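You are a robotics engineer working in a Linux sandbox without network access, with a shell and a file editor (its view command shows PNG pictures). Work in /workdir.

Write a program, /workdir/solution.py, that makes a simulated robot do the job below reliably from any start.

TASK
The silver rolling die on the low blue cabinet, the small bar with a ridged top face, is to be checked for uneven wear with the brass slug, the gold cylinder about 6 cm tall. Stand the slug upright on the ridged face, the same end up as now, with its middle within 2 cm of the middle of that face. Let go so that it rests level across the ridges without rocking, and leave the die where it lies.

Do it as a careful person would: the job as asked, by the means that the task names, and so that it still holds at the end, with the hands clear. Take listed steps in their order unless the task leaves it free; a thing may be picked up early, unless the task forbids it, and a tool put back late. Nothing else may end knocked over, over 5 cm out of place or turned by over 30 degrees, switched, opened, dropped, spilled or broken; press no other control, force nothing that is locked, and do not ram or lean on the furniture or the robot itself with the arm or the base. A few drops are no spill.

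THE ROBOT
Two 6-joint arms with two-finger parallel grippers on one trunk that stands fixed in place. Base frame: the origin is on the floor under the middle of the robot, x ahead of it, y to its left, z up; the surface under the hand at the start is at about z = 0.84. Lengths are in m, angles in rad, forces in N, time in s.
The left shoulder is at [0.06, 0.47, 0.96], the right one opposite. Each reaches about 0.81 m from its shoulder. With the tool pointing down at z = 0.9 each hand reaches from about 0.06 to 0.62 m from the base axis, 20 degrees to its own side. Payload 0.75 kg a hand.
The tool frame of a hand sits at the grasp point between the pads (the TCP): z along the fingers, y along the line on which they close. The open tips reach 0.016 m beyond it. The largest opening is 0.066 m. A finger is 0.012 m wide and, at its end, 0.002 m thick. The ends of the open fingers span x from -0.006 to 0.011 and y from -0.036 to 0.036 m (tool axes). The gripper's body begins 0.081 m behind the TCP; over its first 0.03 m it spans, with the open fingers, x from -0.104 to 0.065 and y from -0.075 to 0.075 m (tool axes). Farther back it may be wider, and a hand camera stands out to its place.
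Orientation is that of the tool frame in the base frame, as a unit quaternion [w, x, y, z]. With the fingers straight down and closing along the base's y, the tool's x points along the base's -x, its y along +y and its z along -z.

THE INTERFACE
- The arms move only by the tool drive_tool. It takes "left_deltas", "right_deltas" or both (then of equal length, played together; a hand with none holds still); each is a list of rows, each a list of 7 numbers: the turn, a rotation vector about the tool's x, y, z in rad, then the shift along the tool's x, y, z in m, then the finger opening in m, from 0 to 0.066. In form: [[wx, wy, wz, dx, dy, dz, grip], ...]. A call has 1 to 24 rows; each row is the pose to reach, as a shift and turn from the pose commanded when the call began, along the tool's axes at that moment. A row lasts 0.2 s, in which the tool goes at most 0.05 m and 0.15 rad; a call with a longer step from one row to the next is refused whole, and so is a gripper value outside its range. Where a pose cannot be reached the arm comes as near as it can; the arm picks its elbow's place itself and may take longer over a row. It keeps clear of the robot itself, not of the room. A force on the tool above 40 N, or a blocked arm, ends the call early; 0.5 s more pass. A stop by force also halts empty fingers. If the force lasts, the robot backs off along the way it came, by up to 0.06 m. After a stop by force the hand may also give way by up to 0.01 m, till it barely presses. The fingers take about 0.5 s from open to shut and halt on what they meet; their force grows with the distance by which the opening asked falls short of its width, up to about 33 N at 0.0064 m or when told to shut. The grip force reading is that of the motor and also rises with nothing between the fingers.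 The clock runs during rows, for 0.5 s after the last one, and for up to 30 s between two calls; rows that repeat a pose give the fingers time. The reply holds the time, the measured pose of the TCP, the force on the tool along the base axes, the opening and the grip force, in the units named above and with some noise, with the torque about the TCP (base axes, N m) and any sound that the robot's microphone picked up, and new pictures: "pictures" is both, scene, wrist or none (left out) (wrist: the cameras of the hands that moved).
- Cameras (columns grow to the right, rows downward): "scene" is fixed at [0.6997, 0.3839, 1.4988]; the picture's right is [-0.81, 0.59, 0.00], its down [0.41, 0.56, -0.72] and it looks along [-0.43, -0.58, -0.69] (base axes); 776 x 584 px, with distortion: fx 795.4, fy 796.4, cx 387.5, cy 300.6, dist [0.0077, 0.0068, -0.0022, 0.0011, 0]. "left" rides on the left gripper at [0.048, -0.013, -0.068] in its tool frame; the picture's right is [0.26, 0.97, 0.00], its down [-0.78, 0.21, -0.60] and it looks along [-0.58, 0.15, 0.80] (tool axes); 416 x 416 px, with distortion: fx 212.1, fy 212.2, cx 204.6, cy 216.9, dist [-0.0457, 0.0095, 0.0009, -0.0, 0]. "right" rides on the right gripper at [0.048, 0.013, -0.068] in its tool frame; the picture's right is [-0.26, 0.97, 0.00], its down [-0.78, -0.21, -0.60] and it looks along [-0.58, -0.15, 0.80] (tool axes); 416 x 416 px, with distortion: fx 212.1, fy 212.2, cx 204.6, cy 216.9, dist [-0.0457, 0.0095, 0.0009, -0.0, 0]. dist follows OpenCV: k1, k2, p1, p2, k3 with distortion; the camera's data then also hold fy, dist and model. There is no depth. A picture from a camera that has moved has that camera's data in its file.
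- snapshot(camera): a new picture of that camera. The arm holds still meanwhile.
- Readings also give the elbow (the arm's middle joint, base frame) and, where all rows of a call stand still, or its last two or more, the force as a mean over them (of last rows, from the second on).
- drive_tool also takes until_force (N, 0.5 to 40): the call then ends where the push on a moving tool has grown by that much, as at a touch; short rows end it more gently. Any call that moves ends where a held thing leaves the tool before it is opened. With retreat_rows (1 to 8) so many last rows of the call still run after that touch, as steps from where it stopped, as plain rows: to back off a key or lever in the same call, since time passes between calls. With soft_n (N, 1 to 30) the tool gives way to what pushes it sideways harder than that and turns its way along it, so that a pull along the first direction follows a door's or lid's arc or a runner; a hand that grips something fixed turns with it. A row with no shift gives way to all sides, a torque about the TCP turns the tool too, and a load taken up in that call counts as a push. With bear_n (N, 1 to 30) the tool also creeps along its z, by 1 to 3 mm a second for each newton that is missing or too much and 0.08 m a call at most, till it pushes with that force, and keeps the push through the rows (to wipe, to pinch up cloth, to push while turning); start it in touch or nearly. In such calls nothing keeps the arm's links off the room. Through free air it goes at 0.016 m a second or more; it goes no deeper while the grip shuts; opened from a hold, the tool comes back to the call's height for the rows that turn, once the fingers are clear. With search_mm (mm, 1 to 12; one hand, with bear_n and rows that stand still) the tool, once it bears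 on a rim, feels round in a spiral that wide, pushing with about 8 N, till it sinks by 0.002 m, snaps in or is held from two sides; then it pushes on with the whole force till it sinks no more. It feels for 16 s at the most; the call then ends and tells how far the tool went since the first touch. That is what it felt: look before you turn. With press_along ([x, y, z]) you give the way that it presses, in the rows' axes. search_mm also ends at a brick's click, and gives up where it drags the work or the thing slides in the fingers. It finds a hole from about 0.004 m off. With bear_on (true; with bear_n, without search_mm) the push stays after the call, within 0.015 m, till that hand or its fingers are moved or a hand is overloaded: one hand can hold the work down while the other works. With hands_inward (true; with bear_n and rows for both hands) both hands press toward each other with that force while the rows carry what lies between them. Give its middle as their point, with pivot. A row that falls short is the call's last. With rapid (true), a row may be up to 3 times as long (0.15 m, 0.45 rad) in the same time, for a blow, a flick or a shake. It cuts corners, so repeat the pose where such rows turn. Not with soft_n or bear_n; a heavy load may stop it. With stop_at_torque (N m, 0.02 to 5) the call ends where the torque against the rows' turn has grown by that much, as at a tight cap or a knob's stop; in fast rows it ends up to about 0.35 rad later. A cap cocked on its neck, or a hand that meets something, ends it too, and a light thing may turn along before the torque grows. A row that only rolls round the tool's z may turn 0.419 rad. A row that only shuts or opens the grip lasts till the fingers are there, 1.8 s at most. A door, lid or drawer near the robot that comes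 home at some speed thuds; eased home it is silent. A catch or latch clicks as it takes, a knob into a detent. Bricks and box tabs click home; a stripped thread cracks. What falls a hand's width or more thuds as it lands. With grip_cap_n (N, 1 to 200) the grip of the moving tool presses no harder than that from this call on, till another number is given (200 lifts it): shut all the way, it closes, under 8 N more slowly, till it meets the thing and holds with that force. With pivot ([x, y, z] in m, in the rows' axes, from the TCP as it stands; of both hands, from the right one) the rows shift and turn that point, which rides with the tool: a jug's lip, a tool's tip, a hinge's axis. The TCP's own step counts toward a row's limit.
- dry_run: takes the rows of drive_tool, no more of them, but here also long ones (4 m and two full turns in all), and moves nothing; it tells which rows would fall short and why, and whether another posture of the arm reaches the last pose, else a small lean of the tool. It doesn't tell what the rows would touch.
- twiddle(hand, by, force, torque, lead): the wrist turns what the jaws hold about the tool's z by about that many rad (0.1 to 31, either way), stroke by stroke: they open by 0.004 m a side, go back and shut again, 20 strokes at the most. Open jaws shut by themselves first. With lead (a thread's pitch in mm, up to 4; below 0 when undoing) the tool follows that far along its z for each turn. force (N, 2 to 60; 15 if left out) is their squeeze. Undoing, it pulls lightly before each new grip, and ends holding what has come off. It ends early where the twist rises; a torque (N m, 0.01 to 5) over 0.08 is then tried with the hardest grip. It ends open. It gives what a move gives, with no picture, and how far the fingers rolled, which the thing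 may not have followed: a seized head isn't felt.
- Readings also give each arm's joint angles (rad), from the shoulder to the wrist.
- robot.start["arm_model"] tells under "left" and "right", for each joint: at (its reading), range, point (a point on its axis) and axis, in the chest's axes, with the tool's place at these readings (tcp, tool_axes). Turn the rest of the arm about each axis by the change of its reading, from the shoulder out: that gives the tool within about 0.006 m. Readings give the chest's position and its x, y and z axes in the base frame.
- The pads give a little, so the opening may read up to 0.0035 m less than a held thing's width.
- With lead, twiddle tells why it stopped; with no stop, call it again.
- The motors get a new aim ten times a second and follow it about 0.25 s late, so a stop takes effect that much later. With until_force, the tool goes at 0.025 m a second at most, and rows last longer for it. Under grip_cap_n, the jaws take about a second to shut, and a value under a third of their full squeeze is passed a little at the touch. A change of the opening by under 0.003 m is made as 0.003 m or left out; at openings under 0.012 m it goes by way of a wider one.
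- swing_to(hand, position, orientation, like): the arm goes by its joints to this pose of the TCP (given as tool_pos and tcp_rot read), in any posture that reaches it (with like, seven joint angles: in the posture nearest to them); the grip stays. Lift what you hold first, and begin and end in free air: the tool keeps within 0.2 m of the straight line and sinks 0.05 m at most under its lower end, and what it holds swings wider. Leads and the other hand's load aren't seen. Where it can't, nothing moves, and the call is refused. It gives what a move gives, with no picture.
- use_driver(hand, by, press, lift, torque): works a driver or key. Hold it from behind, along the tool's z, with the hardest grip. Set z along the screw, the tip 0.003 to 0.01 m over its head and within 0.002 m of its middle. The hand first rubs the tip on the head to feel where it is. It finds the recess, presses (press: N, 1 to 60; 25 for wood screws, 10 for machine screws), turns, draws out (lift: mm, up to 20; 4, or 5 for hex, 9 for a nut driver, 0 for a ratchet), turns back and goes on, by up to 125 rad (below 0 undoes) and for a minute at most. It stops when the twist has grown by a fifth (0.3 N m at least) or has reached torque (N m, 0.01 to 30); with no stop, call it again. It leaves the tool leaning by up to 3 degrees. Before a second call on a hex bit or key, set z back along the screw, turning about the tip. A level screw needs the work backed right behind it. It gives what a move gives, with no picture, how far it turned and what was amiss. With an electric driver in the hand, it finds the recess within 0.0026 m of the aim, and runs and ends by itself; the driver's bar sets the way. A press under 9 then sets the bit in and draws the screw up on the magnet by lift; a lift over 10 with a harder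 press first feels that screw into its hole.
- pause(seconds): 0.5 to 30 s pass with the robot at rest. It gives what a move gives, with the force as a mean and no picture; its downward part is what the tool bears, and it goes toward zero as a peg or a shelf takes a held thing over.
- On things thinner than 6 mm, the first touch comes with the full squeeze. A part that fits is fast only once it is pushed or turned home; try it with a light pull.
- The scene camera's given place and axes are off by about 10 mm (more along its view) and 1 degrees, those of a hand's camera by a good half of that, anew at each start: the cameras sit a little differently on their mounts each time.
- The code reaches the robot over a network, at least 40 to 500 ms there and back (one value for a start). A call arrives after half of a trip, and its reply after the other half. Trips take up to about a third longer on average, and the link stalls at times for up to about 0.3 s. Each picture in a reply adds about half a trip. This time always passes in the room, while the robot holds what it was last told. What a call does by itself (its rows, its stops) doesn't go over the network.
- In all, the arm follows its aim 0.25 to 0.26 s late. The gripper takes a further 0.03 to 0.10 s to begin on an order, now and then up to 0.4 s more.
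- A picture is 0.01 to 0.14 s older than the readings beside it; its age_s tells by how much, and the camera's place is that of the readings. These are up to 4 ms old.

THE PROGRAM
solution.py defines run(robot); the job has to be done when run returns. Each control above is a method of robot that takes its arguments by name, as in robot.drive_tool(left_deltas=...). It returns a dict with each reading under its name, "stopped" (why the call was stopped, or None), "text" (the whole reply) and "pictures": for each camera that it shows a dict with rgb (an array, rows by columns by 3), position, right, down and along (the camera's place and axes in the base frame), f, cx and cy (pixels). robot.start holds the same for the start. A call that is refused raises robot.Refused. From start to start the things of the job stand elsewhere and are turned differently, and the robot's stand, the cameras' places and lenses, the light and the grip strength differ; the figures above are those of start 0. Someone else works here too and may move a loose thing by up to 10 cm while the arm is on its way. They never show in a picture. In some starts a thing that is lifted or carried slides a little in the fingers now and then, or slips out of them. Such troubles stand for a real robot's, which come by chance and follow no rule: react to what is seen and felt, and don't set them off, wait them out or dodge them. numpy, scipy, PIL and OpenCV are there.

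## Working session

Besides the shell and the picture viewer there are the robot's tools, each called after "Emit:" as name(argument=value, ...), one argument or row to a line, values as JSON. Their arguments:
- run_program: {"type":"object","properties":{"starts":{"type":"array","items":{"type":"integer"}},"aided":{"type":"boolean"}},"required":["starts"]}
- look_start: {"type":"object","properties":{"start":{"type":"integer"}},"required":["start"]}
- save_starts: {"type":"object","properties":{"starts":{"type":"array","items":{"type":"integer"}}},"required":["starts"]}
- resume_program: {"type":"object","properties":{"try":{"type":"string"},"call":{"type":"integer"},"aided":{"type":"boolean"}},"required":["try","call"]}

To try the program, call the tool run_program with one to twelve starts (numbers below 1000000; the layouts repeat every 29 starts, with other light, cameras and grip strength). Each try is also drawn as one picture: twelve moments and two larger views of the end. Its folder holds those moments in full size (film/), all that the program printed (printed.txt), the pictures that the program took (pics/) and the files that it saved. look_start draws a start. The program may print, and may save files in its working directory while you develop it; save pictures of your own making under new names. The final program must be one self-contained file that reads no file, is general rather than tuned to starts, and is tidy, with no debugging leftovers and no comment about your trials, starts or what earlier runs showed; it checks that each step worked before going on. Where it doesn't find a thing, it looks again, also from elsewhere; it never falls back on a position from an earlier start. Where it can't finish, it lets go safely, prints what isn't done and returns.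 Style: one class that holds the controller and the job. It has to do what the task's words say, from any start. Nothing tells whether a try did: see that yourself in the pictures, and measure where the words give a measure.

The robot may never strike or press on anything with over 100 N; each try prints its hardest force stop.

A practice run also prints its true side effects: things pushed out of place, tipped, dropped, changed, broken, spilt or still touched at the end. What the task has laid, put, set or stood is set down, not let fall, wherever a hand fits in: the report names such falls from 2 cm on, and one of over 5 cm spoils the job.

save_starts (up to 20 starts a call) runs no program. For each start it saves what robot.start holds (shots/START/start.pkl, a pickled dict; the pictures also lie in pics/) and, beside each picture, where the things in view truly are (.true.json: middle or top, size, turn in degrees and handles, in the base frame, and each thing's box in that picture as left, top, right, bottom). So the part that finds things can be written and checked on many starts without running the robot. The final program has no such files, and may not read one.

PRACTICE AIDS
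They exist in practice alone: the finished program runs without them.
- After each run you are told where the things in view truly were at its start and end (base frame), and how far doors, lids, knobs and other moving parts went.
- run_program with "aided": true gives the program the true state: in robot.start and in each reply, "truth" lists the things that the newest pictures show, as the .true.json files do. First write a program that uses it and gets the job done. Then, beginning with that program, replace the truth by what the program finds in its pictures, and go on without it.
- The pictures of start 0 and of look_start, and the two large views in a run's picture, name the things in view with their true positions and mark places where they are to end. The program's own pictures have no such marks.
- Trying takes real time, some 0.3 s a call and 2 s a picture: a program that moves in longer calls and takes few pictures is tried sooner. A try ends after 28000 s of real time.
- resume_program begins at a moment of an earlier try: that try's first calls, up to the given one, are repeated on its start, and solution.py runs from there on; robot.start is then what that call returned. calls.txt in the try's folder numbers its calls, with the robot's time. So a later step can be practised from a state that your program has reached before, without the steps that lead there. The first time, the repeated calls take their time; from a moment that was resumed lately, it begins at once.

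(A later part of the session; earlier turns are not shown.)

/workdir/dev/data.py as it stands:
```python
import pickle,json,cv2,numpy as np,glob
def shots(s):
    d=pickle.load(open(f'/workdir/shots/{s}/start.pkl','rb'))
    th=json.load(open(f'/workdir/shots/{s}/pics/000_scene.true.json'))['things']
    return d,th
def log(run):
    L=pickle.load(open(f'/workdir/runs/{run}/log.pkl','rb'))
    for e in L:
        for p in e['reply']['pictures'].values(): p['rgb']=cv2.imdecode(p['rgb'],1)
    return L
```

Emit:
run_program(
  starts=[0,2,6,7,8,9,10,11,12,13,15,16],
  aided=true,
)

```text
start 0: the program ran to its end; ended at 32 s after 18 calls; force stops 0; side effects: none; picture: runs/009_start0/film.png
truly, at the start (base frame, m): brass slug middle [0.58, 0.033, 0.87], turned 121.0 degrees; rolling die middle [0.406, -0.091, 0.851], turned -80.0 degrees; steel plate middle [0.326, -0.175, 0.847], turned -86.0 degrees; steel plate middle [0.487, -0.173, 0.847], turned -84.0 degrees; M10 screw blank middle [0.385, -0.377, 0.868], turned -90.0 degrees; M10 screw blank middle [0.46, -0.377, 0.868], turned -90.0 degrees; M10 screw blank middle [0.385, -0.433, 0.868], turned -90.0 degrees; parts bin middle [0.46, -0.405, 0.877], turned -90.0 degrees; M10 screw blank middle [0.46, -0.433, 0.868], turned -90.0 degrees; M10 screw blank middle [0.535, -0.377, 0.868], turned -90.0 degrees; M10 screw blank middle [0.535, -0.433, 0.868], turned -90.0 degrees
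truly, at the end (base frame, m): brass slug middle [0.404, -0.096, 0.892], turned 100.0 degrees; rolling die middle [0.406, -0.091, 0.851], turned -80.0 degrees; M10 screw blank middle [0.385, -0.433, 0.868], turned -90.0 degrees; M10 screw blank middle [0.385, -0.377, 0.868], turned -90.0 degrees; steel plate middle [0.326, -0.175, 0.847], turned -86.0 degrees; M10 screw blank middle [0.46, -0.433, 0.868], turned -90.0 degrees; parts bin middle [0.46, -0.405, 0.877], turned -90.0 degrees; M10 screw blank middle [0.46, -0.377, 0.868], turned -90.0 degrees; steel plate middle [0.487, -0.173, 0.847], turned -84.0 degrees; M10 screw blank middle [0.535, -0.433, 0.868], turned -90.0 degrees; M10 screw blank middle [0.535, -0.377, 0.868], turned -90.0 degrees
truly, parts that move: roller cabinet dies drawer slides from 0 (shut) to 360 (open) mm: 0 at the start, 0 to 0 on the way, 0 at the end; roller cabinet keys drawer slides from 0 (shut) to 360 (open) mm: 0 at the start, 0 to 0 on the way, 0 at the end
      #0 truth ('slug', [0.58, 0.033, 0.87], 0, 0.84) (' die', [0.406, -0.091, 0.851], 0, 0.84)
end [-2. -5. 41.] 0

start 2: the program ran to its end; ended at 38 s after 17 calls; force stops 0; side effects: none; picture: runs/009_start2/film.png
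truly, at the start (base frame, m): brass slug middle [0.544, -0.181, 0.87], turned -136.0 degrees; rolling die middle [0.51, -0.089, 0.851], turned -39.0 degrees; steel plate middle [0.471, -0.225, 0.847], turned -86.0 degrees; M10 screw blank middle [0.385, -0.427, 0.868], turned -90.0 degrees; parts bin middle [0.46, -0.455, 0.877], turned -90.0 degrees; M10 screw blank middle [0.385, -0.483, 0.868], turned -90.0 degrees; M10 screw blank middle [0.535, -0.427, 0.868], turned -90.0 degrees; M10 screw blank middle [0.46, -0.483, 0.868], turned -90.0 degrees; steel plate middle [0.632, -0.223, 0.847], turned -84.0 degrees; roller cabinet dies drawer middle [0.468, -0.303, 0.69], slid to 0.0 (shut 0.0, open 0.36)
truly, at the end (base frame, m): brass slug middle [0.514, -0.087, 0.892], turned -128.0 degrees; rolling die middle [0.51, -0.089, 0.851], turned -39.0 degrees; steel plate middle [0.471, -0.225, 0.847], turned -86.0 degrees; steel plate middle [0.632, -0.223, 0.847], turned -84.0 degrees; M10 screw blank middle [0.385, -0.427, 0.868], turned -90.0 degrees; parts bin middle [0.46, -0.455, 0.877], turned -90.0 degrees; roller cabinet dies drawer middle [0.468, -0.303, 0.69], slid to 0.0 (shut 0.0, open 0.36)
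truly, parts that move: roller cabinet dies drawer slides from 0 (shut) to 360 (open) mm: 0 at the start, 0 to 0 on the way, 0 at the end; roller cabinet keys drawer slides from 0 (shut) to 360 (open) mm: 0 at the start, 0 to 0 on the way, 0 at the end
      #0 truth ('slug', [0.544, -0.181, 0.87], 0, 0.84) (' die', [0.51, -0.089, 0.851], 0, 0.84)
end [ 4.  2. 41.] 0

start 6: the program ran to its end; ended at 33 s after 19 calls; force stops 0; side effects: none; picture: runs/009_start6/film.png
truly, at the start (base frame, m): brass slug middle [0.558, -0.09, 0.87], turned -111.0 degrees; rolling die middle [0.312, -0.082, 0.851], turned 121.0 degrees; steel plate middle [0.324, -0.225, 0.847], turned -86.0 degrees; steel plate middle [0.485, -0.223, 0.847], turned -84.0 degrees; M10 screw blank middle [0.335, -0.427, 0.868], turned -90.0 degrees; M10 screw blank middle [0.41, -0.427, 0.868], turned -90.0 degrees; parts bin middle [0.41, -0.455, 0.877], turned -90.0 degrees; M10 screw blank middle [0.335, -0.483, 0.868], turned -90.0 degrees; M10 screw blank middle [0.41, -0.483, 0.868], turned -90.0 degrees; M10 screw blank middle [0.485, -0.483, 0.868], turned -90.0 degrees; roller cabinet dies drawer middle [0.418, -0.303, 0.69], slid to 0.0 (shut 0.0, open 0.36)
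truly, at the end (base frame, m): brass slug middle [0.313, -0.079, 0.892], turned -93.0 degrees; rolling die middle [0.312, -0.082, 0.851], turned 121.0 degrees; steel plate middle [0.324, -0.225, 0.847], turned -86.0 degrees; steel plate middle [0.485, -0.223, 0.847], turned -84.0 degrees; M10 screw blank middle [0.335, -0.483, 0.868], turned -90.0 degrees; parts bin middle [0.41, -0.455, 0.877], turned -90.0 degrees; M10 screw blank middle [0.41, -0.483, 0.868], turned -90.0 degrees; roller cabinet dies drawer middle [0.418, -0.303, 0.69], slid to 0.0 (shut 0.0, open 0.36); M10 screw blank middle [0.485, -0.483, 0.868], turned -90.0 degrees
truly, parts that move: roller cabinet dies drawer slides from 0 (shut) to 360 (open) mm: 0 at the start, 0 to 0 on the way, 0 at the end
      #0 truth ('slug', [0.558, -0.09, 0.87], 0, 0.84) (' die', [0.312, -0.082, 0.851], 0, 0.84)
end [ 1.  3. 41.] 0

start 7: the program ran to its end; ended at 31 s after 18 calls; force stops 0; side effects: none; picture: runs/009_start7/film.png
truly, at the start (base frame, m): brass slug middle [0.555, -0.162, 0.87], turned 158.0 degrees; rolling die middle [0.495, -0.03, 0.851], turned 58.0 degrees; steel plate middle [0.478, -0.275, 0.847], turned -86.0 degrees; M10 screw blank middle [0.335, -0.477, 0.868], turned -90.0 degrees; M10 screw blank middle [0.41, -0.477, 0.868], turned -90.0 degrees; steel plate middle [0.639, -0.273, 0.847], turned -84.0 degrees; M10 screw blank middle [0.485, -0.477, 0.868], turned -90.0 degrees; parts bin middle [0.41, -0.505, 0.877], turned -90.0 degrees; M10 screw blank middle [0.335, -0.533, 0.868], turned -90.0 degrees; M10 screw blank middle [0.41, -0.533, 0.868], turned -90.0 degrees; M10 screw blank middle [0.485, -0.533, 0.868], turned -90.0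 degrees
truly, at the end (base frame, m): brass slug middle [0.497, -0.029, 0.892], turned 172.0 degrees; rolling die middle [0.495, -0.03, 0.851], turned 58.0 degrees; steel plate middle [0.478, -0.275, 0.847], turned -86.0 degrees; steel plate middle [0.639, -0.273, 0.847], turned -84.0 degrees; M10 screw blank middle [0.41, -0.477, 0.868], turned -90.0 degrees; M10 screw blank middle [0.485, -0.477, 0.868], turned -90.0 degrees; M10 screw blank middle [0.335, -0.477, 0.868], turned -90.0 degrees; parts bin middle [0.41, -0.505, 0.877], turned -90.0 degrees; M10 screw blank middle [0.41, -0.533, 0.868], turned -90.0 degrees
truly, parts that move: roller cabinet keys drawer slides from 0 (shut) to 360 (open) mm: 0 at the start, 0 to 0 on the way, 0 at the end
      #0 truth ('slug', [0.555, -0.162, 0.87], 0, 0.84) (' die', [0.495, -0.03, 0.851], 0, 0.84)
end [ 2.  1. 41.] 0

start 8: the program ran to its end; ended at 31 s after 17 calls; force stops 0; side effects: none; picture: runs/009_start8/film.png
truly, at the start (base frame, m): brass slug middle [0.419, 0.074, 0.87], turned 174.0 degrees; rolling die middle [0.359, -0.05, 0.851], turned 75.0 degrees; steel plate middle [0.352, -0.175, 0.847], turned -86.0 degrees; steel plate middle [0.513, -0.173, 0.847], turned -84.0 degrees; M10 screw blank middle [0.385, -0.377, 0.868], turned -90.0 degrees; M10 screw blank middle [0.385, -0.433, 0.868], turned -90.0 degrees; parts bin middle [0.46, -0.405, 0.877], turned -90.0 degrees; M10 screw blank middle [0.535, -0.377, 0.868], turned -90.0 degrees; roller cabinet dies drawer middle [0.468, -0.252, 0.69], slid to 0.0 (shut 0.0, open 0.36)
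truly, at the end (base frame, m): brass slug middle [0.36, -0.051, 0.892], turned 165.0 degrees; rolling die middle [0.359, -0.05, 0.851], turned 75.0 degrees; M10 screw blank middle [0.385, -0.433, 0.868], turned -90.0 degrees; M10 screw blank middle [0.385, -0.377, 0.868], turned -90.0 degrees; M10 screw blank middle [0.46, -0.433, 0.868], turned -90.0 degrees; parts bin middle [0.46, -0.405, 0.877], turned -90.0 degrees; M10 screw blank middle [0.46, -0.377, 0.868], turned -90.0 degrees; steel plate middle [0.352, -0.175, 0.847], turned -86.0 degrees; M10 screw blank middle [0.535, -0.433, 0.868], turned -90.0 degrees; M10 screw blank middle [0.535, -0.377, 0.868], turned -90.0 degrees; steel plate middle [0.513, -0.173, 0.847], turned -84.0 degrees
truly, parts that move: roller cabinet dies drawer slides from 0 (shut) to 360 (open) mm: 0 at the start, 0 to 0 on the way, 0 at the end; roller cabinet keys drawer slides from 0 (shut) to 360 (open) mm: 0 at the start, 0 to 0 on the way, 0 at the end
      #0 truth ('slug', [0.419, 0.074, 0.87], 0, 0.84) (' die', [0.359, -0.05, 0.851], 0, 0.84)
end [ 1. -1. 41.] 0

start 9: the program ran to its end; ended at 34 s after 17 calls; force stops 0; side effects: none; picture: runs/009_start9/film.png
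truly, at the start (base frame, m): brass slug middle [0.494, -0.007, 0.87], turned -9.0 degrees; rolling die middle [0.469, -0.194, 0.851], turned 63.0 degrees; steel plate middle [0.413, -0.317, 0.847], turned -86.0 degrees; M10 screw blank middle [0.385, -0.427, 0.868], turned -90.0 degrees; steel plate middle [0.574, -0.315, 0.847], turned -84.0 degrees; parts bin middle [0.46, -0.455, 0.877], turned -90.0 degrees; M10 screw blank middle [0.385, -0.483, 0.868], turned -90.0 degrees; M10 screw blank middle [0.46, -0.483, 0.868], turned -90.0 degrees; roller cabinet dies drawer middle [0.468, -0.303, 0.69], slid to 0.0 (shut 0.0, open 0.36)
truly, at the end (base frame, m): brass slug middle [0.471, -0.192, 0.892], turned -21.0 degrees; rolling die middle [0.469, -0.194, 0.851], turned 63.0 degrees; steel plate middle [0.413, -0.317, 0.847], turned -86.0 degrees; M10 screw blank middle [0.385, -0.427, 0.868], turned -90.0 degrees; parts bin middle [0.46, -0.455, 0.877], turned -90.0 degrees; steel plate middle [0.574, -0.315, 0.847], turned -84.0 degrees; M10 screw blank middle [0.535, -0.427, 0.868], turned -90.0 degrees
truly, parts that move: roller cabinet dies drawer slides from 0 (shut) to 360 (open) mm: 0 at the start, 0 to 0 on the way, 0 at the end
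      #0 truth ('slug', [0.494, -0.007, 0.87], 0, 0.84) (' die', [0.469, -0.194, 0.851], 0, 0.84)
end [ 2.  2. 41.] 0

start 10: the program ran to its end; ended at 38 s after 17 calls; force stops 0; side effects: none; picture: runs/009_start10/film.png
truly, at the start (base frame, m): brass slug middle [0.573, -0.091, 0.87], turned -112.0 degrees; rolling die middle [0.38, 0.023, 0.851], turned -63.0 degrees; M10 screw blank middle [0.385, -0.483, 0.868], turned -90.0 degrees; M10 screw blank middle [0.46, -0.483, 0.868], turned -90.0 degrees; M10 screw blank middle [0.385, -0.427, 0.868], turned -90.0 degrees; parts bin middle [0.46, -0.455, 0.877], turned -90.0 degrees; steel plate middle [0.38, -0.225, 0.847], turned -86.0 degrees; M10 screw blank middle [0.535, -0.483, 0.868], turned -90.0 degrees; M10 screw blank middle [0.46, -0.427, 0.868], turned -90.0 degrees; M10 screw blank middle [0.535, -0.427, 0.868], turned -90.0 degrees
truly, at the end (base frame, m): brass slug middle [0.383, 0.023, 0.892], turned -94.0 degrees; rolling die middle [0.38, 0.023, 0.851], turned -63.0 degrees; steel plate middle [0.38, -0.225, 0.847], turned -86.0 degrees; steel plate middle [0.541, -0.223, 0.847], turned -84.0 degrees; M10 screw blank middle [0.385, -0.427, 0.868], turned -90.0 degrees; M10 screw blank middle [0.46, -0.427, 0.868], turned -90.0 degrees; parts bin middle [0.46, -0.455, 0.877], turned -90.0 degrees; roller cabinet dies drawer middle [0.468, -0.303, 0.69], slid to 0.0 (shut 0.0, open 0.36); M10 screw blank middle [0.385, -0.483, 0.868], turned -90.0 degrees; M10 screw blank middle [0.535, -0.427, 0.868], turned -90.0 degrees
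truly, parts that move: roller cabinet dies drawer slides from 0 (shut) to 360 (open) mm: 0 at the start, 0 to 0 on the way, 0 at the end; roller cabinet keys drawer slides from 0 (shut) to 360 (open) mm: 0 at the start, 0 to 0 on the way, 0 at the end
      #0 truth ('slug', [0.573, -0.091, 0.87], 0, 0.84) (' die', [0.38, 0.023, 0.851], 0, 0.84)
end [ 3.  0. 41.] 0

start 11: the program ran to its end; ended at 31 s after 17 calls; force stops 0; side effects: none; picture: runs/009_start11/film.png
truly, at the start (base frame, m): brass slug middle [0.516, 0.068, 0.87], turned -7.0 degrees; rolling die middle [0.414, -0.033, 0.851], turned -67.0 degrees; steel plate middle [0.429, -0.225, 0.847], turned -86.0 degrees; steel plate middle [0.59, -0.223, 0.847], turned -84.0 degrees; M10 screw blank middle [0.435, -0.427, 0.868], turned -90.0 degrees; M10 screw blank middle [0.51, -0.427, 0.868], turned -90.0 degrees; M10 screw blank middle [0.435, -0.483, 0.868], turned -90.0 degrees; parts bin middle [0.51, -0.455, 0.877], turned -90.0 degrees; M10 screw blank middle [0.51, -0.483, 0.868], turned -90.0 degrees; roller cabinet dies drawer middle [0.518, -0.302, 0.69], slid to 0.0 (shut 0.0, open 0.36)
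truly, at the end (base frame, m): brass slug middle [0.416, -0.036, 0.892], turned -21.0 degrees; rolling die middle [0.414, -0.033, 0.851], turned -67.0 degrees; M10 screw blank middle [0.435, -0.483, 0.868], turned -90.0 degrees; M10 screw blank middle [0.435, -0.427, 0.868], turned -90.0 degrees; parts bin middle [0.51, -0.455, 0.877], turned -90.0 degrees; M10 screw blank middle [0.51, -0.483, 0.868], turned -90.0 degrees; M10 screw blank middle [0.51, -0.427, 0.868], turned -90.0 degrees; steel plate middle [0.429, -0.225, 0.847], turned -86.0 degrees; M10 screw blank middle [0.585, -0.483, 0.868], turned -90.0 degrees; M10 screw blank middle [0.585, -0.427, 0.868], turned -90.0 degrees; steel plate middle [0.59, -0.223, 0.847], turned -84.0 degrees
truly, parts that move: roller cabinet dies drawer slides from 0 (shut) to 360 (open) mm: 0 at the start, 0 to 0 on the way, 0 at the end
      #0 truth ('slug', [0.516, 0.068, 0.87], 0, 0.84) (' die', [0.414, -0.033, 0.851], 0, 0.84)
end [ 2. -3. 41.] 0

start 12: the program ran to its end; ended at 43 s after 18 calls; force stops 0; side effects: none; picture: runs/009_start12/film.png
truly, at the start (base frame, m): brass slug middle [0.508, -0.049, 0.87], turned 9.0 degrees; rolling die middle [0.33, -0.066, 0.851], turned -118.0 degrees; steel plate middle [0.327, -0.225, 0.847], turned -86.0 degrees; steel plate middle [0.488, -0.223, 0.847], turned -84.0 degrees; M10 screw blank middle [0.385, -0.427, 0.868], turned -90.0 degrees; parts bin middle [0.46, -0.455, 0.877], turned -90.0 degrees; M10 screw blank middle [0.385, -0.483, 0.868], turned -90.0 degrees; M10 screw blank middle [0.46, -0.483, 0.868], turned -90.0 degrees; roller cabinet dies drawer middle [0.468, -0.303, 0.69], slid to 0.0 (shut 0.0,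 open 0.36)
truly, at the end (base frame, m): brass slug middle [0.331, -0.062, 0.892], turned 24.0 degrees; rolling die middle [0.33, -0.066, 0.851], turned -118.0 degrees; steel plate middle [0.327, -0.225, 0.847], turned -86.0 degrees; steel plate middle [0.488, -0.223, 0.847], turned -84.0 degrees; M10 screw blank middle [0.385, -0.427, 0.868], turned -90.0 degrees; M10 screw blank middle [0.385, -0.483, 0.868], turned -90.0 degrees; parts bin middle [0.46, -0.455, 0.877], turned -90.0 degrees; roller cabinet dies drawer middle [0.468, -0.303, 0.69], slid to 0.0 (shut 0.0, open 0.36)
truly, parts that move: roller cabinet dies drawer slides from 0 (shut) to 360 (open) mm: 0 at the start, 0 to 0 on the way, 0 at the end; roller cabinet keys drawer slides from 0 (shut) to 360 (open) mm: 0 at the start, 0 to 0 on the way, 0 at the end
      #0 truth ('slug', [0.508, -0.049, 0.87], 0, 0.84) (' die', [0.33, -0.066, 0.851], 0, 0.84)
end [ 1.  4. 41.] 0

start 13: the program ran to its end; ended at 30 s after 17 calls; force stops 0; side effects: none; picture: runs/009_start13/film.png
truly, at the start (base frame, m): brass slug middle [0.536, -0.148, 0.87], turned 86.0 degrees; rolling die middle [0.384, -0.069, 0.851], turned -46.0 degrees; steel plate middle [0.413, -0.238, 0.847], turned -86.0 degrees; steel plate middle [0.574, -0.236, 0.847], turned -84.0 degrees; M10 screw blank middle [0.385, -0.477, 0.868], turned -90.0 degrees; M10 screw blank middle [0.46, -0.477, 0.868], turned -90.0 degrees; parts bin middle [0.46, -0.505, 0.877], turned -90.0 degrees; M10 screw blank middle [0.385, -0.533, 0.868], turned -90.0 degrees
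truly, at the end (base frame, m): brass slug middle [0.385, -0.068, 0.892], turned 103.0 degrees; rolling die middle [0.384, -0.069, 0.851], turned -46.0 degrees; steel plate middle [0.413, -0.238, 0.847], turned -86.0 degrees; steel plate middle [0.574, -0.236, 0.847], turned -84.0 degrees; M10 screw blank middle [0.385, -0.477, 0.868], turned -90.0 degrees; M10 screw blank middle [0.46, -0.477, 0.868], turned -90.0 degrees; parts bin middle [0.46, -0.505, 0.877], turned -90.0 degrees; roller cabinet dies drawer middle [0.468, -0.352, 0.69], slid to 0.0 (shut 0.0, open 0.36)
truly, parts that move: roller cabinet dies drawer slides from 0 (shut) to 360 (open) mm: 0 at the start, 0 to 0 on the way, 0 at the end; roller cabinet keys drawer slides from 0 (shut) to 360 (open) mm: 0 at the start, 0 to 0 on the way, 0 at the end
      #0 truth ('slug', [0.536, -0.148, 0.87], 0, 0.84) (' die', [0.384, -0.069, 0.851], 0, 0.84)
end [ 1.  1. 41.] 0

start 15: the program ran to its end; ended at 31 s after 17 calls; force stops 0; side effects: none; picture: runs/009_start15/film.png
truly, at the start (base frame, m): brass slug middle [0.566, -0.128, 0.87], turned 160.0 degrees; rolling die middle [0.377, 0.036, 0.851], turned -159.0 degrees; M10 screw blank middle [0.385, -0.377, 0.868], turned -90.0 degrees; steel plate middle [0.475, -0.175, 0.847], turned -86.0 degrees; M10 screw blank middle [0.46, -0.377, 0.868], turned -90.0 degrees; parts bin middle [0.46, -0.405, 0.877], turned -90.0 degrees; M10 screw blank middle [0.385, -0.433, 0.868], turned -90.0 degrees; M10 screw blank middle [0.46, -0.433, 0.868], turned -90.0 degrees; M10 screw blank middle [0.535, -0.377, 0.868], turned -90.0 degrees; M10 screw blank middle [0.535, -0.433, 0.868], turned -90.0 degrees; steel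 plate middle [0.636, -0.173, 0.847], turned -84.0 degrees; roller cabinet dies drawer middle [0.468, -0.253, 0.69], slid to 0.0 (shut 0.0, open 0.36)
truly, at the end (base frame, m): brass slug middle [0.379, 0.039, 0.892], turned -173.0 degrees; rolling die middle [0.377, 0.036, 0.851], turned -159.0 degrees; steel plate middle [0.475, -0.175, 0.847], turned -86.0 degrees; M10 screw blank middle [0.385, -0.377, 0.868], turned -90.0 degrees; M10 screw blank middle [0.46, -0.377, 0.868], turned -90.0 degrees; steel plate middle [0.636, -0.173, 0.847], turned -84.0 degrees; parts bin middle [0.46, -0.405, 0.877], turned -90.0 degrees; M10 screw blank middle [0.385, -0.433, 0.868], turned -90.0 degrees; M10 screw blank middle [0.535, -0.377, 0.868], turned -90.0 degrees; M10 screw blank middle [0.46, -0.433, 0.868], turned -90.0 degrees
truly, parts that move: roller cabinet dies drawer slides from 0 (shut) to 360 (open) mm: 0 at the start, 0 to 0 on the way, 0 at the end; roller cabinet keys drawer slides from 0 (shut) to 360 (open) mm: 0 at the start, 0 to 0 on the way, 0 at the end
      #0 truth ('slug', [0.566, -0.128, 0.87], 0, 0.84) (' die', [0.377, 0.036, 0.851], 0, 0.84)
end [ 2.  3. 41.] 0

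start 16: the program ran to its end; ended at 34 s after 17 calls; force stops 0; side effects: none; picture: runs/009_start16/film.png
truly, at the start (base frame, m): brass slug middle [0.564, 0.118, 0.87], turned 65.0 degrees; rolling die middle [0.445, 0.051, 0.851], turned -14.0 degrees; steel plate middle [0.446, -0.175, 0.847], turned -86.0 degrees; steel plate middle [0.607, -0.173, 0.847], turned -84.0 degrees; M10 screw blank middle [0.385, -0.433, 0.868], turned -90.0 degrees; parts bin middle [0.46, -0.405, 0.877], turned -90.0 degrees; roller cabinet dies drawer middle [0.468, -0.252, 0.69], slid to 0.0 (shut 0.0, open 0.36)
truly, at the end (base frame, m): brass slug middle [0.446, 0.049, 0.892], turned 53.0 degrees; rolling die middle [0.445, 0.051, 0.851], turned -14.0 degrees; M10 screw blank middle [0.385, -0.433, 0.868], turned -90.0 degrees; M10 screw blank middle [0.385, -0.377, 0.868], turned -90.0 degrees; M10 screw blank middle [0.46, -0.433, 0.868], turned -90.0 degrees; parts bin middle [0.46, -0.405, 0.877], turned -90.0 degrees; M10 screw blank middle [0.535, -0.433, 0.868], turned -90.0 degrees; M10 screw blank middle [0.535, -0.377, 0.868], turned -90.0 degrees; steel plate middle [0.446, -0.175, 0.847], turned -86.0 degrees; steel plate middle [0.607, -0.173, 0.847], turned -84.0 degrees
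truly, parts that move: roller cabinet dies drawer slides from 0 (shut) to 360 (open) mm: 0 at the start, 0 to 0 on the way, 0 at the end
      #0 truth ('slug', [0.564, 0.118, 0.87], 0, 0.84) (' die', [0.445, 0.051, 0.851], 0, 0.84)
end [ 1. -2. 41.] 0
```

```bash
cd /workdir; cat runs/009_start0/out.txt runs/009_start12/out.txt; cat > dev/multi.py <<'E'
import sys,cv2,numpy as np
sys.path.insert(0,'/workdir/dev')
from data import *
tags=sys.argv[1].split(','); rows=[]
for run in sys.argv[2:]:
    L=log(run); ims=[]
    for tg in tags:
        im=np.zeros((416,416,3),np.uint8)
        for e in L:
            for c,p in e['reply']['pictures'].items():
                if e['tag']==tg and c!='scene': im=p['rgb'][::-1,::-1,::-1].copy()
        cv2.putText(im,run[4:]+' '+tg,(5,20),0,0.6,(0,0,255),2); ims.append(cv2.resize(im,(312,312),interpolation=cv2.INTER_AREA))
    rows.append(np.hstack(ims))
cv2.imwrite('/workdir/dev/s.png',np.vstack(rows))
E
python dev/multi.py high,near,shut,before,over,away 009_start{0,2,6,7,9}
```

```text
park     err [-0.7 -0.2  1.3] [ 0.1 -0.4] F 14 w 0.0659 sag [ 1.  5.  2. -3.  7.] q [1.6 1.7] q4 0.01 r 0.250
left tilt 44
      #2 truth ('slug', [0.58, 0.033, 0.87], 0, 0.84) (' die', [0.406, -0.091, 0.851], 0, 0.84)
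high     err [-0.3  0.4 -1.9] [-0.3 -0.1] F 8 w 0.0659 sag [-0. 10. -1. -1.  2.] q [1.39 0.49] q4 0.014 r 0.569
      #3 truth ('slug', [0.58, 0.033, 0.87], 0, 0.84) (' die', [0.406, -0.091, 0.851], 0, 0.84)
near     err [0.7 0.9 0.2] [0.1 0.1] F 14 w 0.0659 sag [-0.  9. -4. -1.  2.] q [1.13 0.44] q4 0.003 r 0.639
at       err [-1.3 -0.5 -2.3] [-0.  -0.3] F 24 w 0.0659 sag [ -0.  10. -10.   5.   2.] q [0.91 0.47] q4 0.007 r 0.679
      #5 truth ('slug', [0.58, 0.033, 0.87], 0, 0.84) (' die', [0.406, -0.091, 0.851], 0, 0.84)
      #6 truth ('slug', [0.583, 0.037, 0.871], 3, 0.84) (' die', [0.406, -0.091, 0.851], 0, 0.84)
      #7 truth ('slug', [0.558, 0.036, 0.871], 4, 0.84) (' die', [0.406, -0.091, 0.851], 0, 0.84)
draw     err [-0.4 -0.7  0.3] [-0.5 -0.1] F 27 w 0.029 sag [  1.  25.   1. -11.   2.] q [1.04 0.4 ] q4 0.009 r 0.660
lift     err [-1.7 -0.3  0.1] [ 0.  -0.1] F 14 w 0.029 sag [ 1. 20. -7. -7.  4.] q [0.99 0.5 ] q4 0.005 r 0.660
      #9 truth ('slug', [0.556, 0.036, 0.914], 4, 0.883) (' die', [0.406, -0.091, 0.851], 0, 0.84)
before   err [ 2.2 -0.8  2.5] [0.2 0.6] F 23 w 0.029 sag [ -1.  22.   2. -11.   1.] q [1.3  0.38] q4 -0.005 r 0.609
      #11 truth ('slug', [0.386, -0.046, 0.918], 3, 0.887) (' die', [0.406, -0.091, 0.851], 0, 0.84)
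      #12 truth ('slug', [0.407, -0.083, 0.902], 5, 0.871) (' die', [0.406, -0.091, 0.851], 0, 0.84)
over     err [-0.4  0.3 -4.1] [-0. -0.] F 23 w 0.029 sag [-1. 25. -6.  0.  2.] q [1.04 0.47] q4 0.002 r 0.654
      #13 truth ('slug', [0.405, -0.092, 0.899], 5, 0.867) (' die', [0.406, -0.091, 0.851], 0, 0.84)
low      err [-1.  -0.5  0.2] [-0.4 -0. ] F 23 w 0.029 sag [  0.  27.   1. -12.   2.] q [1.01 0.47] q4 -0.005 r 0.660
      #14 truth ('slug', [0.406, -0.093, 0.893], 5, 0.861) (' die', [0.406, -0.091, 0.851], 0, 0.84)
touch    err [-0.3 -1.9  7.7] [0.8 0.2] F 8 w 0.029 sag [  0.  17.   4. -10.   2.] q [1.03 0.44] q4 0.0 r 0.660
      #16 truth ('slug', [0.404, -0.096, 0.892], 0, 0.862) (' die', [0.406, -0.091, 0.851], 0, 0.84)
open moved [ 0.  -0.5  0.7  3.2  0.3]
      #17 truth ('slug', [0.404, -0.096, 0.892], 0, 0.862) (' die', [0.406, -0.091, 0.851], 0, 0.84)
back     err [0.5 0.8 3.4] [ 0.7 -0. ] F 19 w 0.0659 sag [ 0.  6. -8.  1.  2.] q [1.24 0.47] q4 -0.012 r 0.612
      #18 truth ('slug', [0.404, -0.096, 0.892], 0, 0.862) (' die', [0.406, -0.091, 0.851], 0, 0.84)
away     err [-0.1  0.   0.7] [-0. -0.] F 16 w 0.0659 sag [ 0.  5. -6. -2.  2.] q [1.46 0.57] q4 -0.005 r 0.532
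end [-2. -5. 41.] 0
park     err [-1.4 -0.1 -1.3] [-0.2  0.3] F 13 w 0.066 sag [ 0.  6. -6.  0. -6.] q [1.6 1.7] q4 0.019 r 0.250
right tilt 32
      #2 truth ('slug', [0.508, -0.049, 0.87], 0, 0.84) (' die', [0.33, -0.066, 0.851], 0, 0.84)
high     err [-0.1 -0.6  0.5] [-0.2  0.1] F 8 w 0.066 sag [ 1.  7.  2. -6. -1.] q [1.48 0.73] q4 0.01 r 0.505
      #3 truth ('slug', [0.508, -0.049, 0.87], 0, 0.84) (' die', [0.33, -0.066, 0.851], 0, 0.84)
near     err [-0.3 -0.1 -1.6] [-0.3 -0.1] F 19 w 0.066 sag [ 1. 10.  3. -9. -1.] q [1.27 0.64] q4 0.005 r 0.575
at       err [-0.5 -0.3 -1.4] [-0.2 -0. ] F 21 w 0.066 sag [ 1. 12.  3. -9. -1.] q [1.1  0.64] q4 0.005 r 0.615
      #5 truth ('slug', [0.508, -0.049, 0.87], 0, 0.84) (' die', [0.33, -0.066, 0.851], 0, 0.84)
      #6 truth ('slug', [0.505, -0.045, 0.87], 0, 0.84) (' die', [0.33, -0.066, 0.851], 0, 0.84)
lift     err [-1.  -0.5 -2.3] [-0.1  0.2] F 13 w 0.0292 sag [ 1. 22. -6. -2. -3.] q [1.03 0.75] q4 0.005 r 0.615
      #8 truth ('slug', [0.503, -0.045, 0.913], 0, 0.883) (' die', [0.33, -0.066, 0.851], 0, 0.84)
before   err [1.1 1.7 6.3] [ 0.9 -0.5] F 18 w 0.0292 sag [ 1. 12. -2. -1. -3.] q [1.88 0.45] q4 -0.012 r 0.436
before   err [-2.   0.5 -0.8] [-0.2 -0.1] F 4 w 0.0292 sag [ 1. 12. -3. -1. -1.] q [1.88 0.45] q4 -0.007 r 0.436
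      #11 truth ('slug', [0.296, -0.105, 0.912], 0, 0.882) (' die', [0.33, -0.066, 0.851], 0, 0.84)
      #12 truth ('slug', [0.323, -0.069, 0.905], 1, 0.875) (' die', [0.33, -0.066, 0.851], 0, 0.84)
over     err [-0.  -1.5 -3.2] [-0.8  0. ] F 18 w 0.0292 sag [  1.  18.  -2. -10.  -1.] q [1.71 0.48] q4 -0.005 r 0.481
      #13 truth ('slug', [0.331, -0.065, 0.899], 1, 0.868) (' die', [0.33, -0.066, 0.851], 0, 0.84)
low      err [1.8 0.5 2.1] [0.4 0.1] F 12 w 0.0292 sag [ 3. 16. -2. -8. -1.] q [1.71 0.45] q4 0.007 r 0.486
      #14 truth ('slug', [0.331, -0.063, 0.892], 0, 0.862) (' die', [0.33, -0.066, 0.851], 0, 0.84)
touch    err [2.1 2.3 8.5] [ 1.7 -0.2] F 13 w 0.0292 sag [ 3.  1. -4.  9. -1.] q [1.72 0.41] q4 0.003 r 0.486
      #16 truth ('slug', [0.331, -0.062, 0.892], 0, 0.862) (' die', [0.33, -0.066, 0.851], 0, 0.84)
open moved [-0.4  1.1  0.3  3.1 -3.3]
      #17 truth ('slug', [0.331, -0.062, 0.892], 0, 0.862) (' die', [0.33, -0.066, 0.851], 0, 0.84)
back     err [1.  0.9 1.9] [0.6 0. ] F 16 w 0.066 sag [ 3.  5. -2. -1. -1.] q [1.82 0.55] q4 -0.003 r 0.440
      #18 truth ('slug', [0.331, -0.062, 0.892], 0, 0.862) (' die', [0.33, -0.066, 0.851], 0, 0.84)
away     err [ 0.9 -1.   1.3] [ 0.3 -0. ] F 16 w 0.066 sag [ 3.  1. -3.  1. -1.] q [1.9  0.81] q4 -0.005 r 0.360
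end [ 1.  4. 41.] 0
```

View /workdir/dev/s.png

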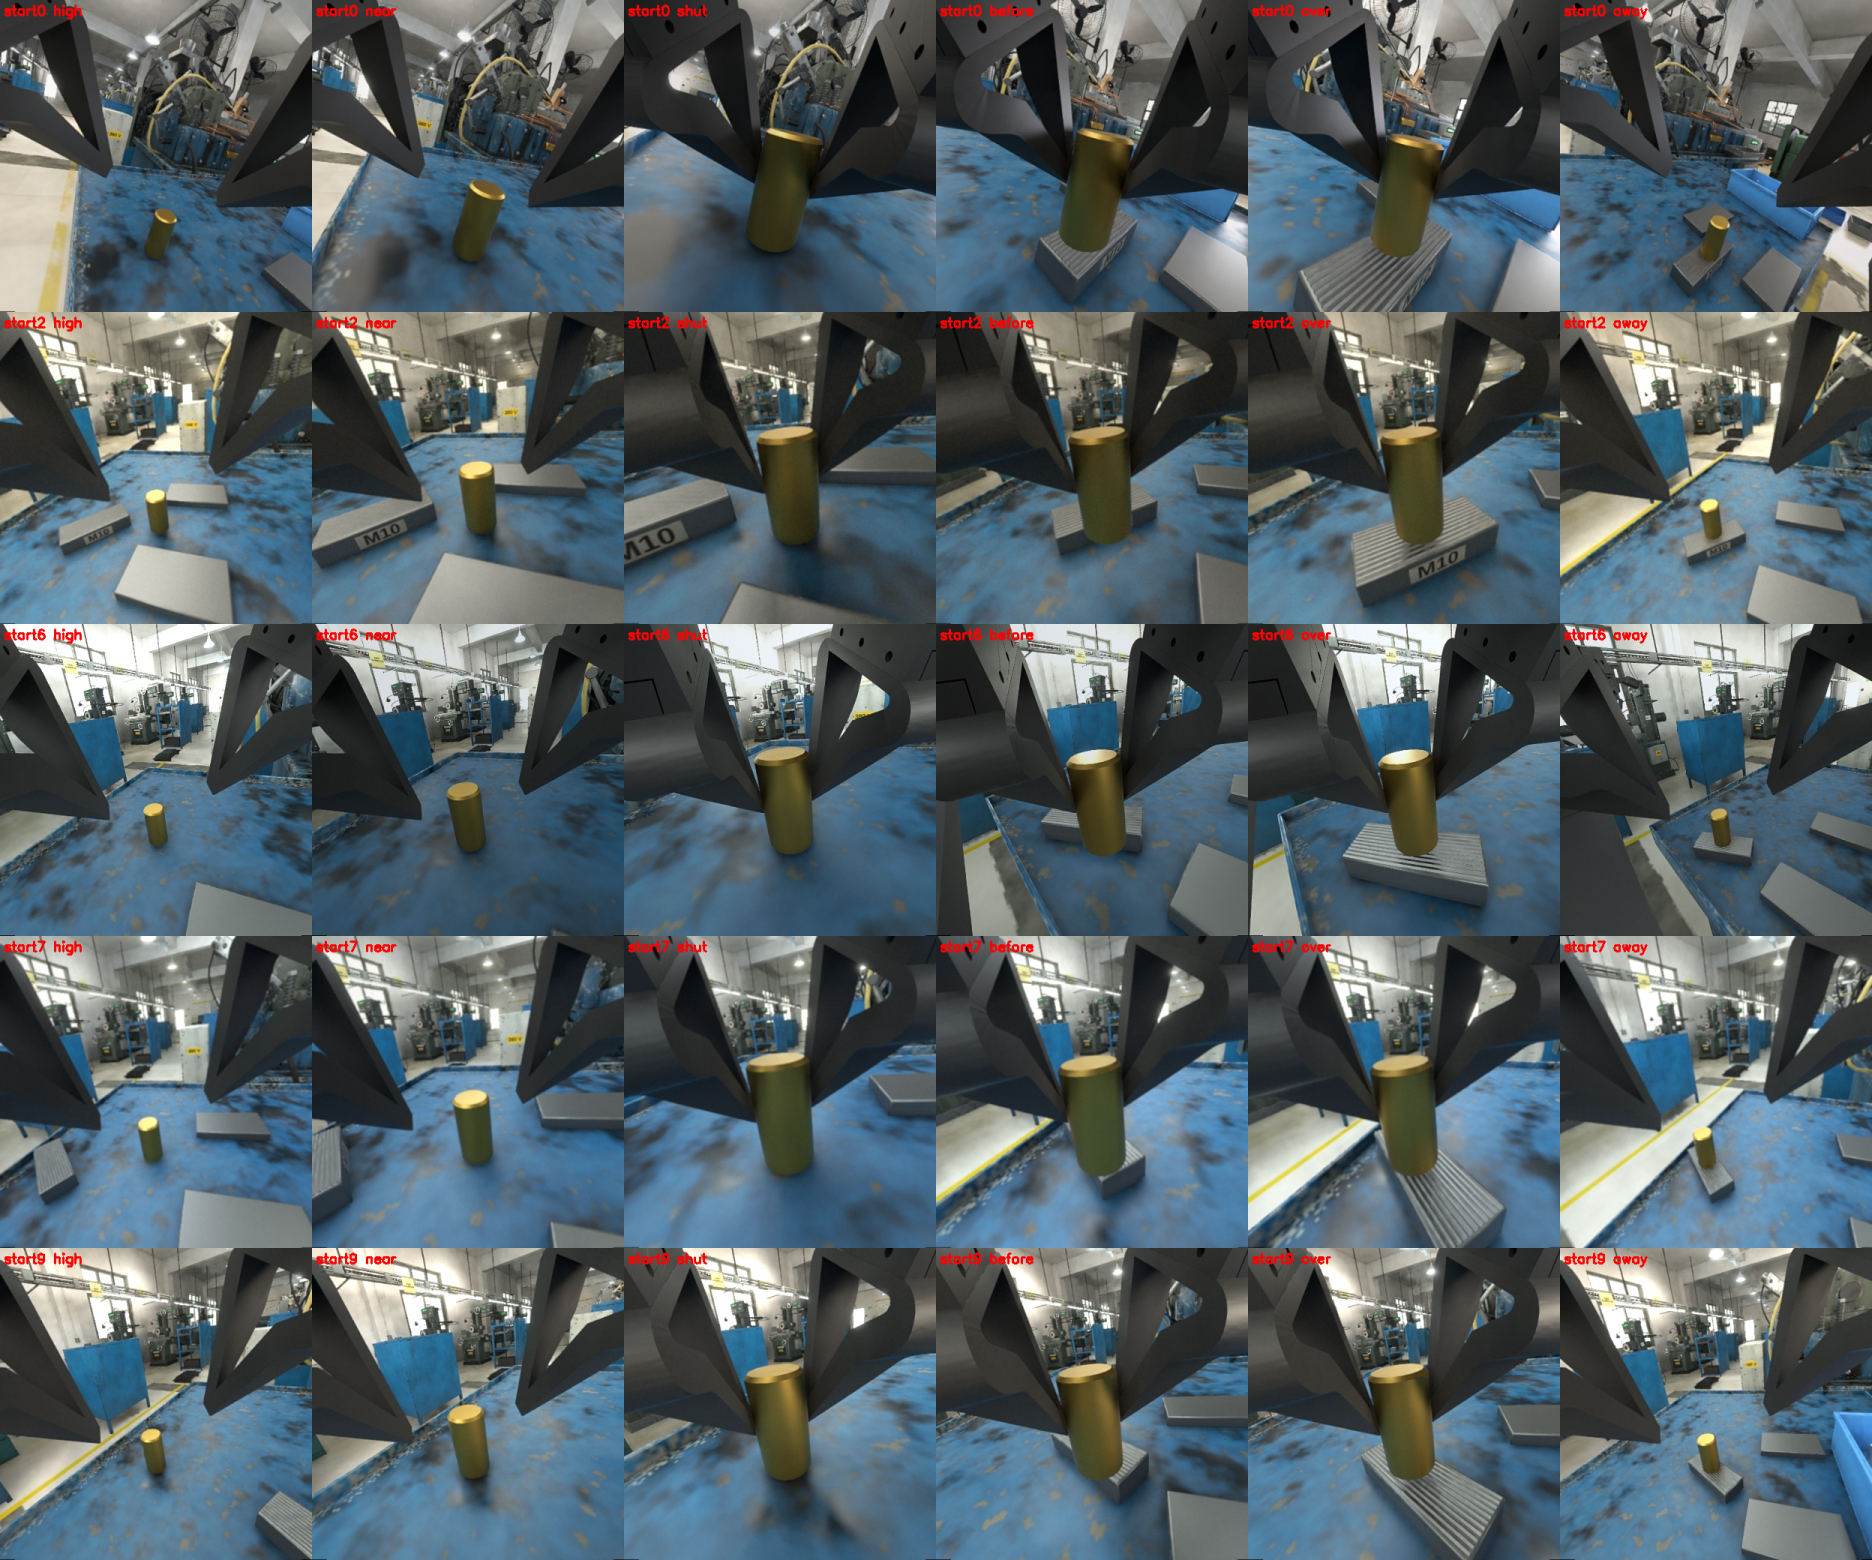

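```bash
cd /workdir; cat > dev/chroma.py <<'E'
import sys,cv2,numpy as np
sys.path.insert(0,'/workdir/dev')
from data import *
rows=[]
def maps(rgb):
    L=np.log(cv2.GaussianBlur(rgb.astype(np.float32),(0,0),0.8)+6)
    warm=(L[...,0]+L[...,1])/2-L[...,2]
    return warm
ims=[];ms=[]
for run,tg in [('009_start%d'%s,t) for s,t in [(0,'near'),(0,'over'),(2,'over'),(6,'over'),(7,'over'),(8,'over'),(10,'over'),(11,'over'),(12,'over'),(13,'over'),(15,'over'),(16,'over')]]:
    for e in log(run):
        for c,p in e['reply']['pictures'].items():
            if e['tag']==tg and c!='scene': rgb=p['rgb'][::-1,::-1]
    w=maps(rgb)
    ims.append(cv2.resize(rgb[116:,58:358,::-1],(300,300))); ms.append(cv2.applyColorMap(np.clip(w*100+128,0,255).astype(np.uint8),cv2.COLORMAP_TURBO)[116:,58:358])
cv2.imwrite('dev/s.png',np.vstack([np.hstack(ims[:6]),np.hstack(ms[:6]),np.hstack(ims[6:]),np.hstack(ms[6:])]))
E
python dev/chroma.py; for r in runs/009*; do grep -m3 truth $r/out.txt | cut -c1-60 | tr '\n' ' '; echo; done
```

```text
      #2 truth ('slug', [0.58, 0.033, 0.87], 0, 0.84) (' die       #3 truth ('slug', [0.58, 0.033, 0.87], 0, 0.84) (' die       #5 truth ('slug', [0.58, 0.033, 0.87], 0, 0.84) (' die 
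      #2 truth ('slug', [0.573, -0.091, 0.87], 0, 0.84) (' d       #3 truth ('slug', [0.573, -0.091, 0.87], 0, 0.84) (' d       #5 truth ('slug', [0.573, -0.091, 0.87], 0, 0.84) (' d 
      #2 truth ('slug', [0.516, 0.068, 0.87], 0, 0.84) (' di       #3 truth ('slug', [0.516, 0.068, 0.87], 0, 0.84) (' di       #5 truth ('slug', [0.516, 0.068, 0.87], 0, 0.84) (' di 
      #2 truth ('slug', [0.508, -0.049, 0.87], 0, 0.84) (' d       #3 truth ('slug', [0.508, -0.049, 0.87], 0, 0.84) (' d       #5 truth ('slug', [0.508, -0.049, 0.87], 0, 0.84) (' d 
      #2 truth ('slug', [0.536, -0.148, 0.87], 0, 0.84) (' d       #3 truth ('slug', [0.536, -0.148, 0.87], 0, 0.84) (' d       #5 truth ('slug', [0.536, -0.148, 0.87], 0, 0.84) (' d 
      #2 truth ('slug', [0.566, -0.128, 0.87], 0, 0.84) (' d       #3 truth ('slug', [0.566, -0.128, 0.87], 0, 0.84) (' d       #5 truth ('slug', [0.566, -0.128, 0.87], 0, 0.84) (' d 
      #2 truth ('slug', [0.564, 0.118, 0.87], 0, 0.84) (' di       #3 truth ('slug', [0.564, 0.118, 0.87], 0, 0.84) (' di       #5 truth ('slug', [0.564, 0.118, 0.87], 0, 0.84) (' di 
      #2 truth ('slug', [0.544, -0.181, 0.87], 0, 0.84) (' d       #3 truth ('slug', [0.544, -0.181, 0.87], 0, 0.84) (' d       #5 truth ('slug', [0.544, -0.181, 0.87], 0, 0.84) (' d 
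      #2 truth ('slug', [0.558, -0.09, 0.87], 0, 0.84) (' di       #3 truth ('slug', [0.558, -0.09, 0.87], 0, 0.84) (' di       #6 truth ('slug', [0.558, -0.09, 0.87], 0, 0.84) (' di 
      #2 truth ('slug', [0.555, -0.162, 0.87], 0, 0.84) (' d       #3 truth ('slug', [0.555, -0.162, 0.87], 0, 0.84) (' d       #6 truth ('slug', [0.555, -0.162, 0.87], 0, 0.84) (' d 
      #2 truth ('slug', [0.419, 0.074, 0.87], 0, 0.84) (' di       #3 truth ('slug', [0.419, 0.074, 0.87], 0, 0.84) (' di       #5 truth ('slug', [0.419, 0.074, 0.87], 0, 0.84) (' di 
      #1 truth ('slug', [0.494, -0.007, 0.87], 0, 0.84) (' d       #2 truth ('slug', [0.494, -0.007, 0.87], 0, 0.84) (' d       #4 truth ('slug', [0.494, -0.007, 0.87], 0, 0.84) (' d 
```

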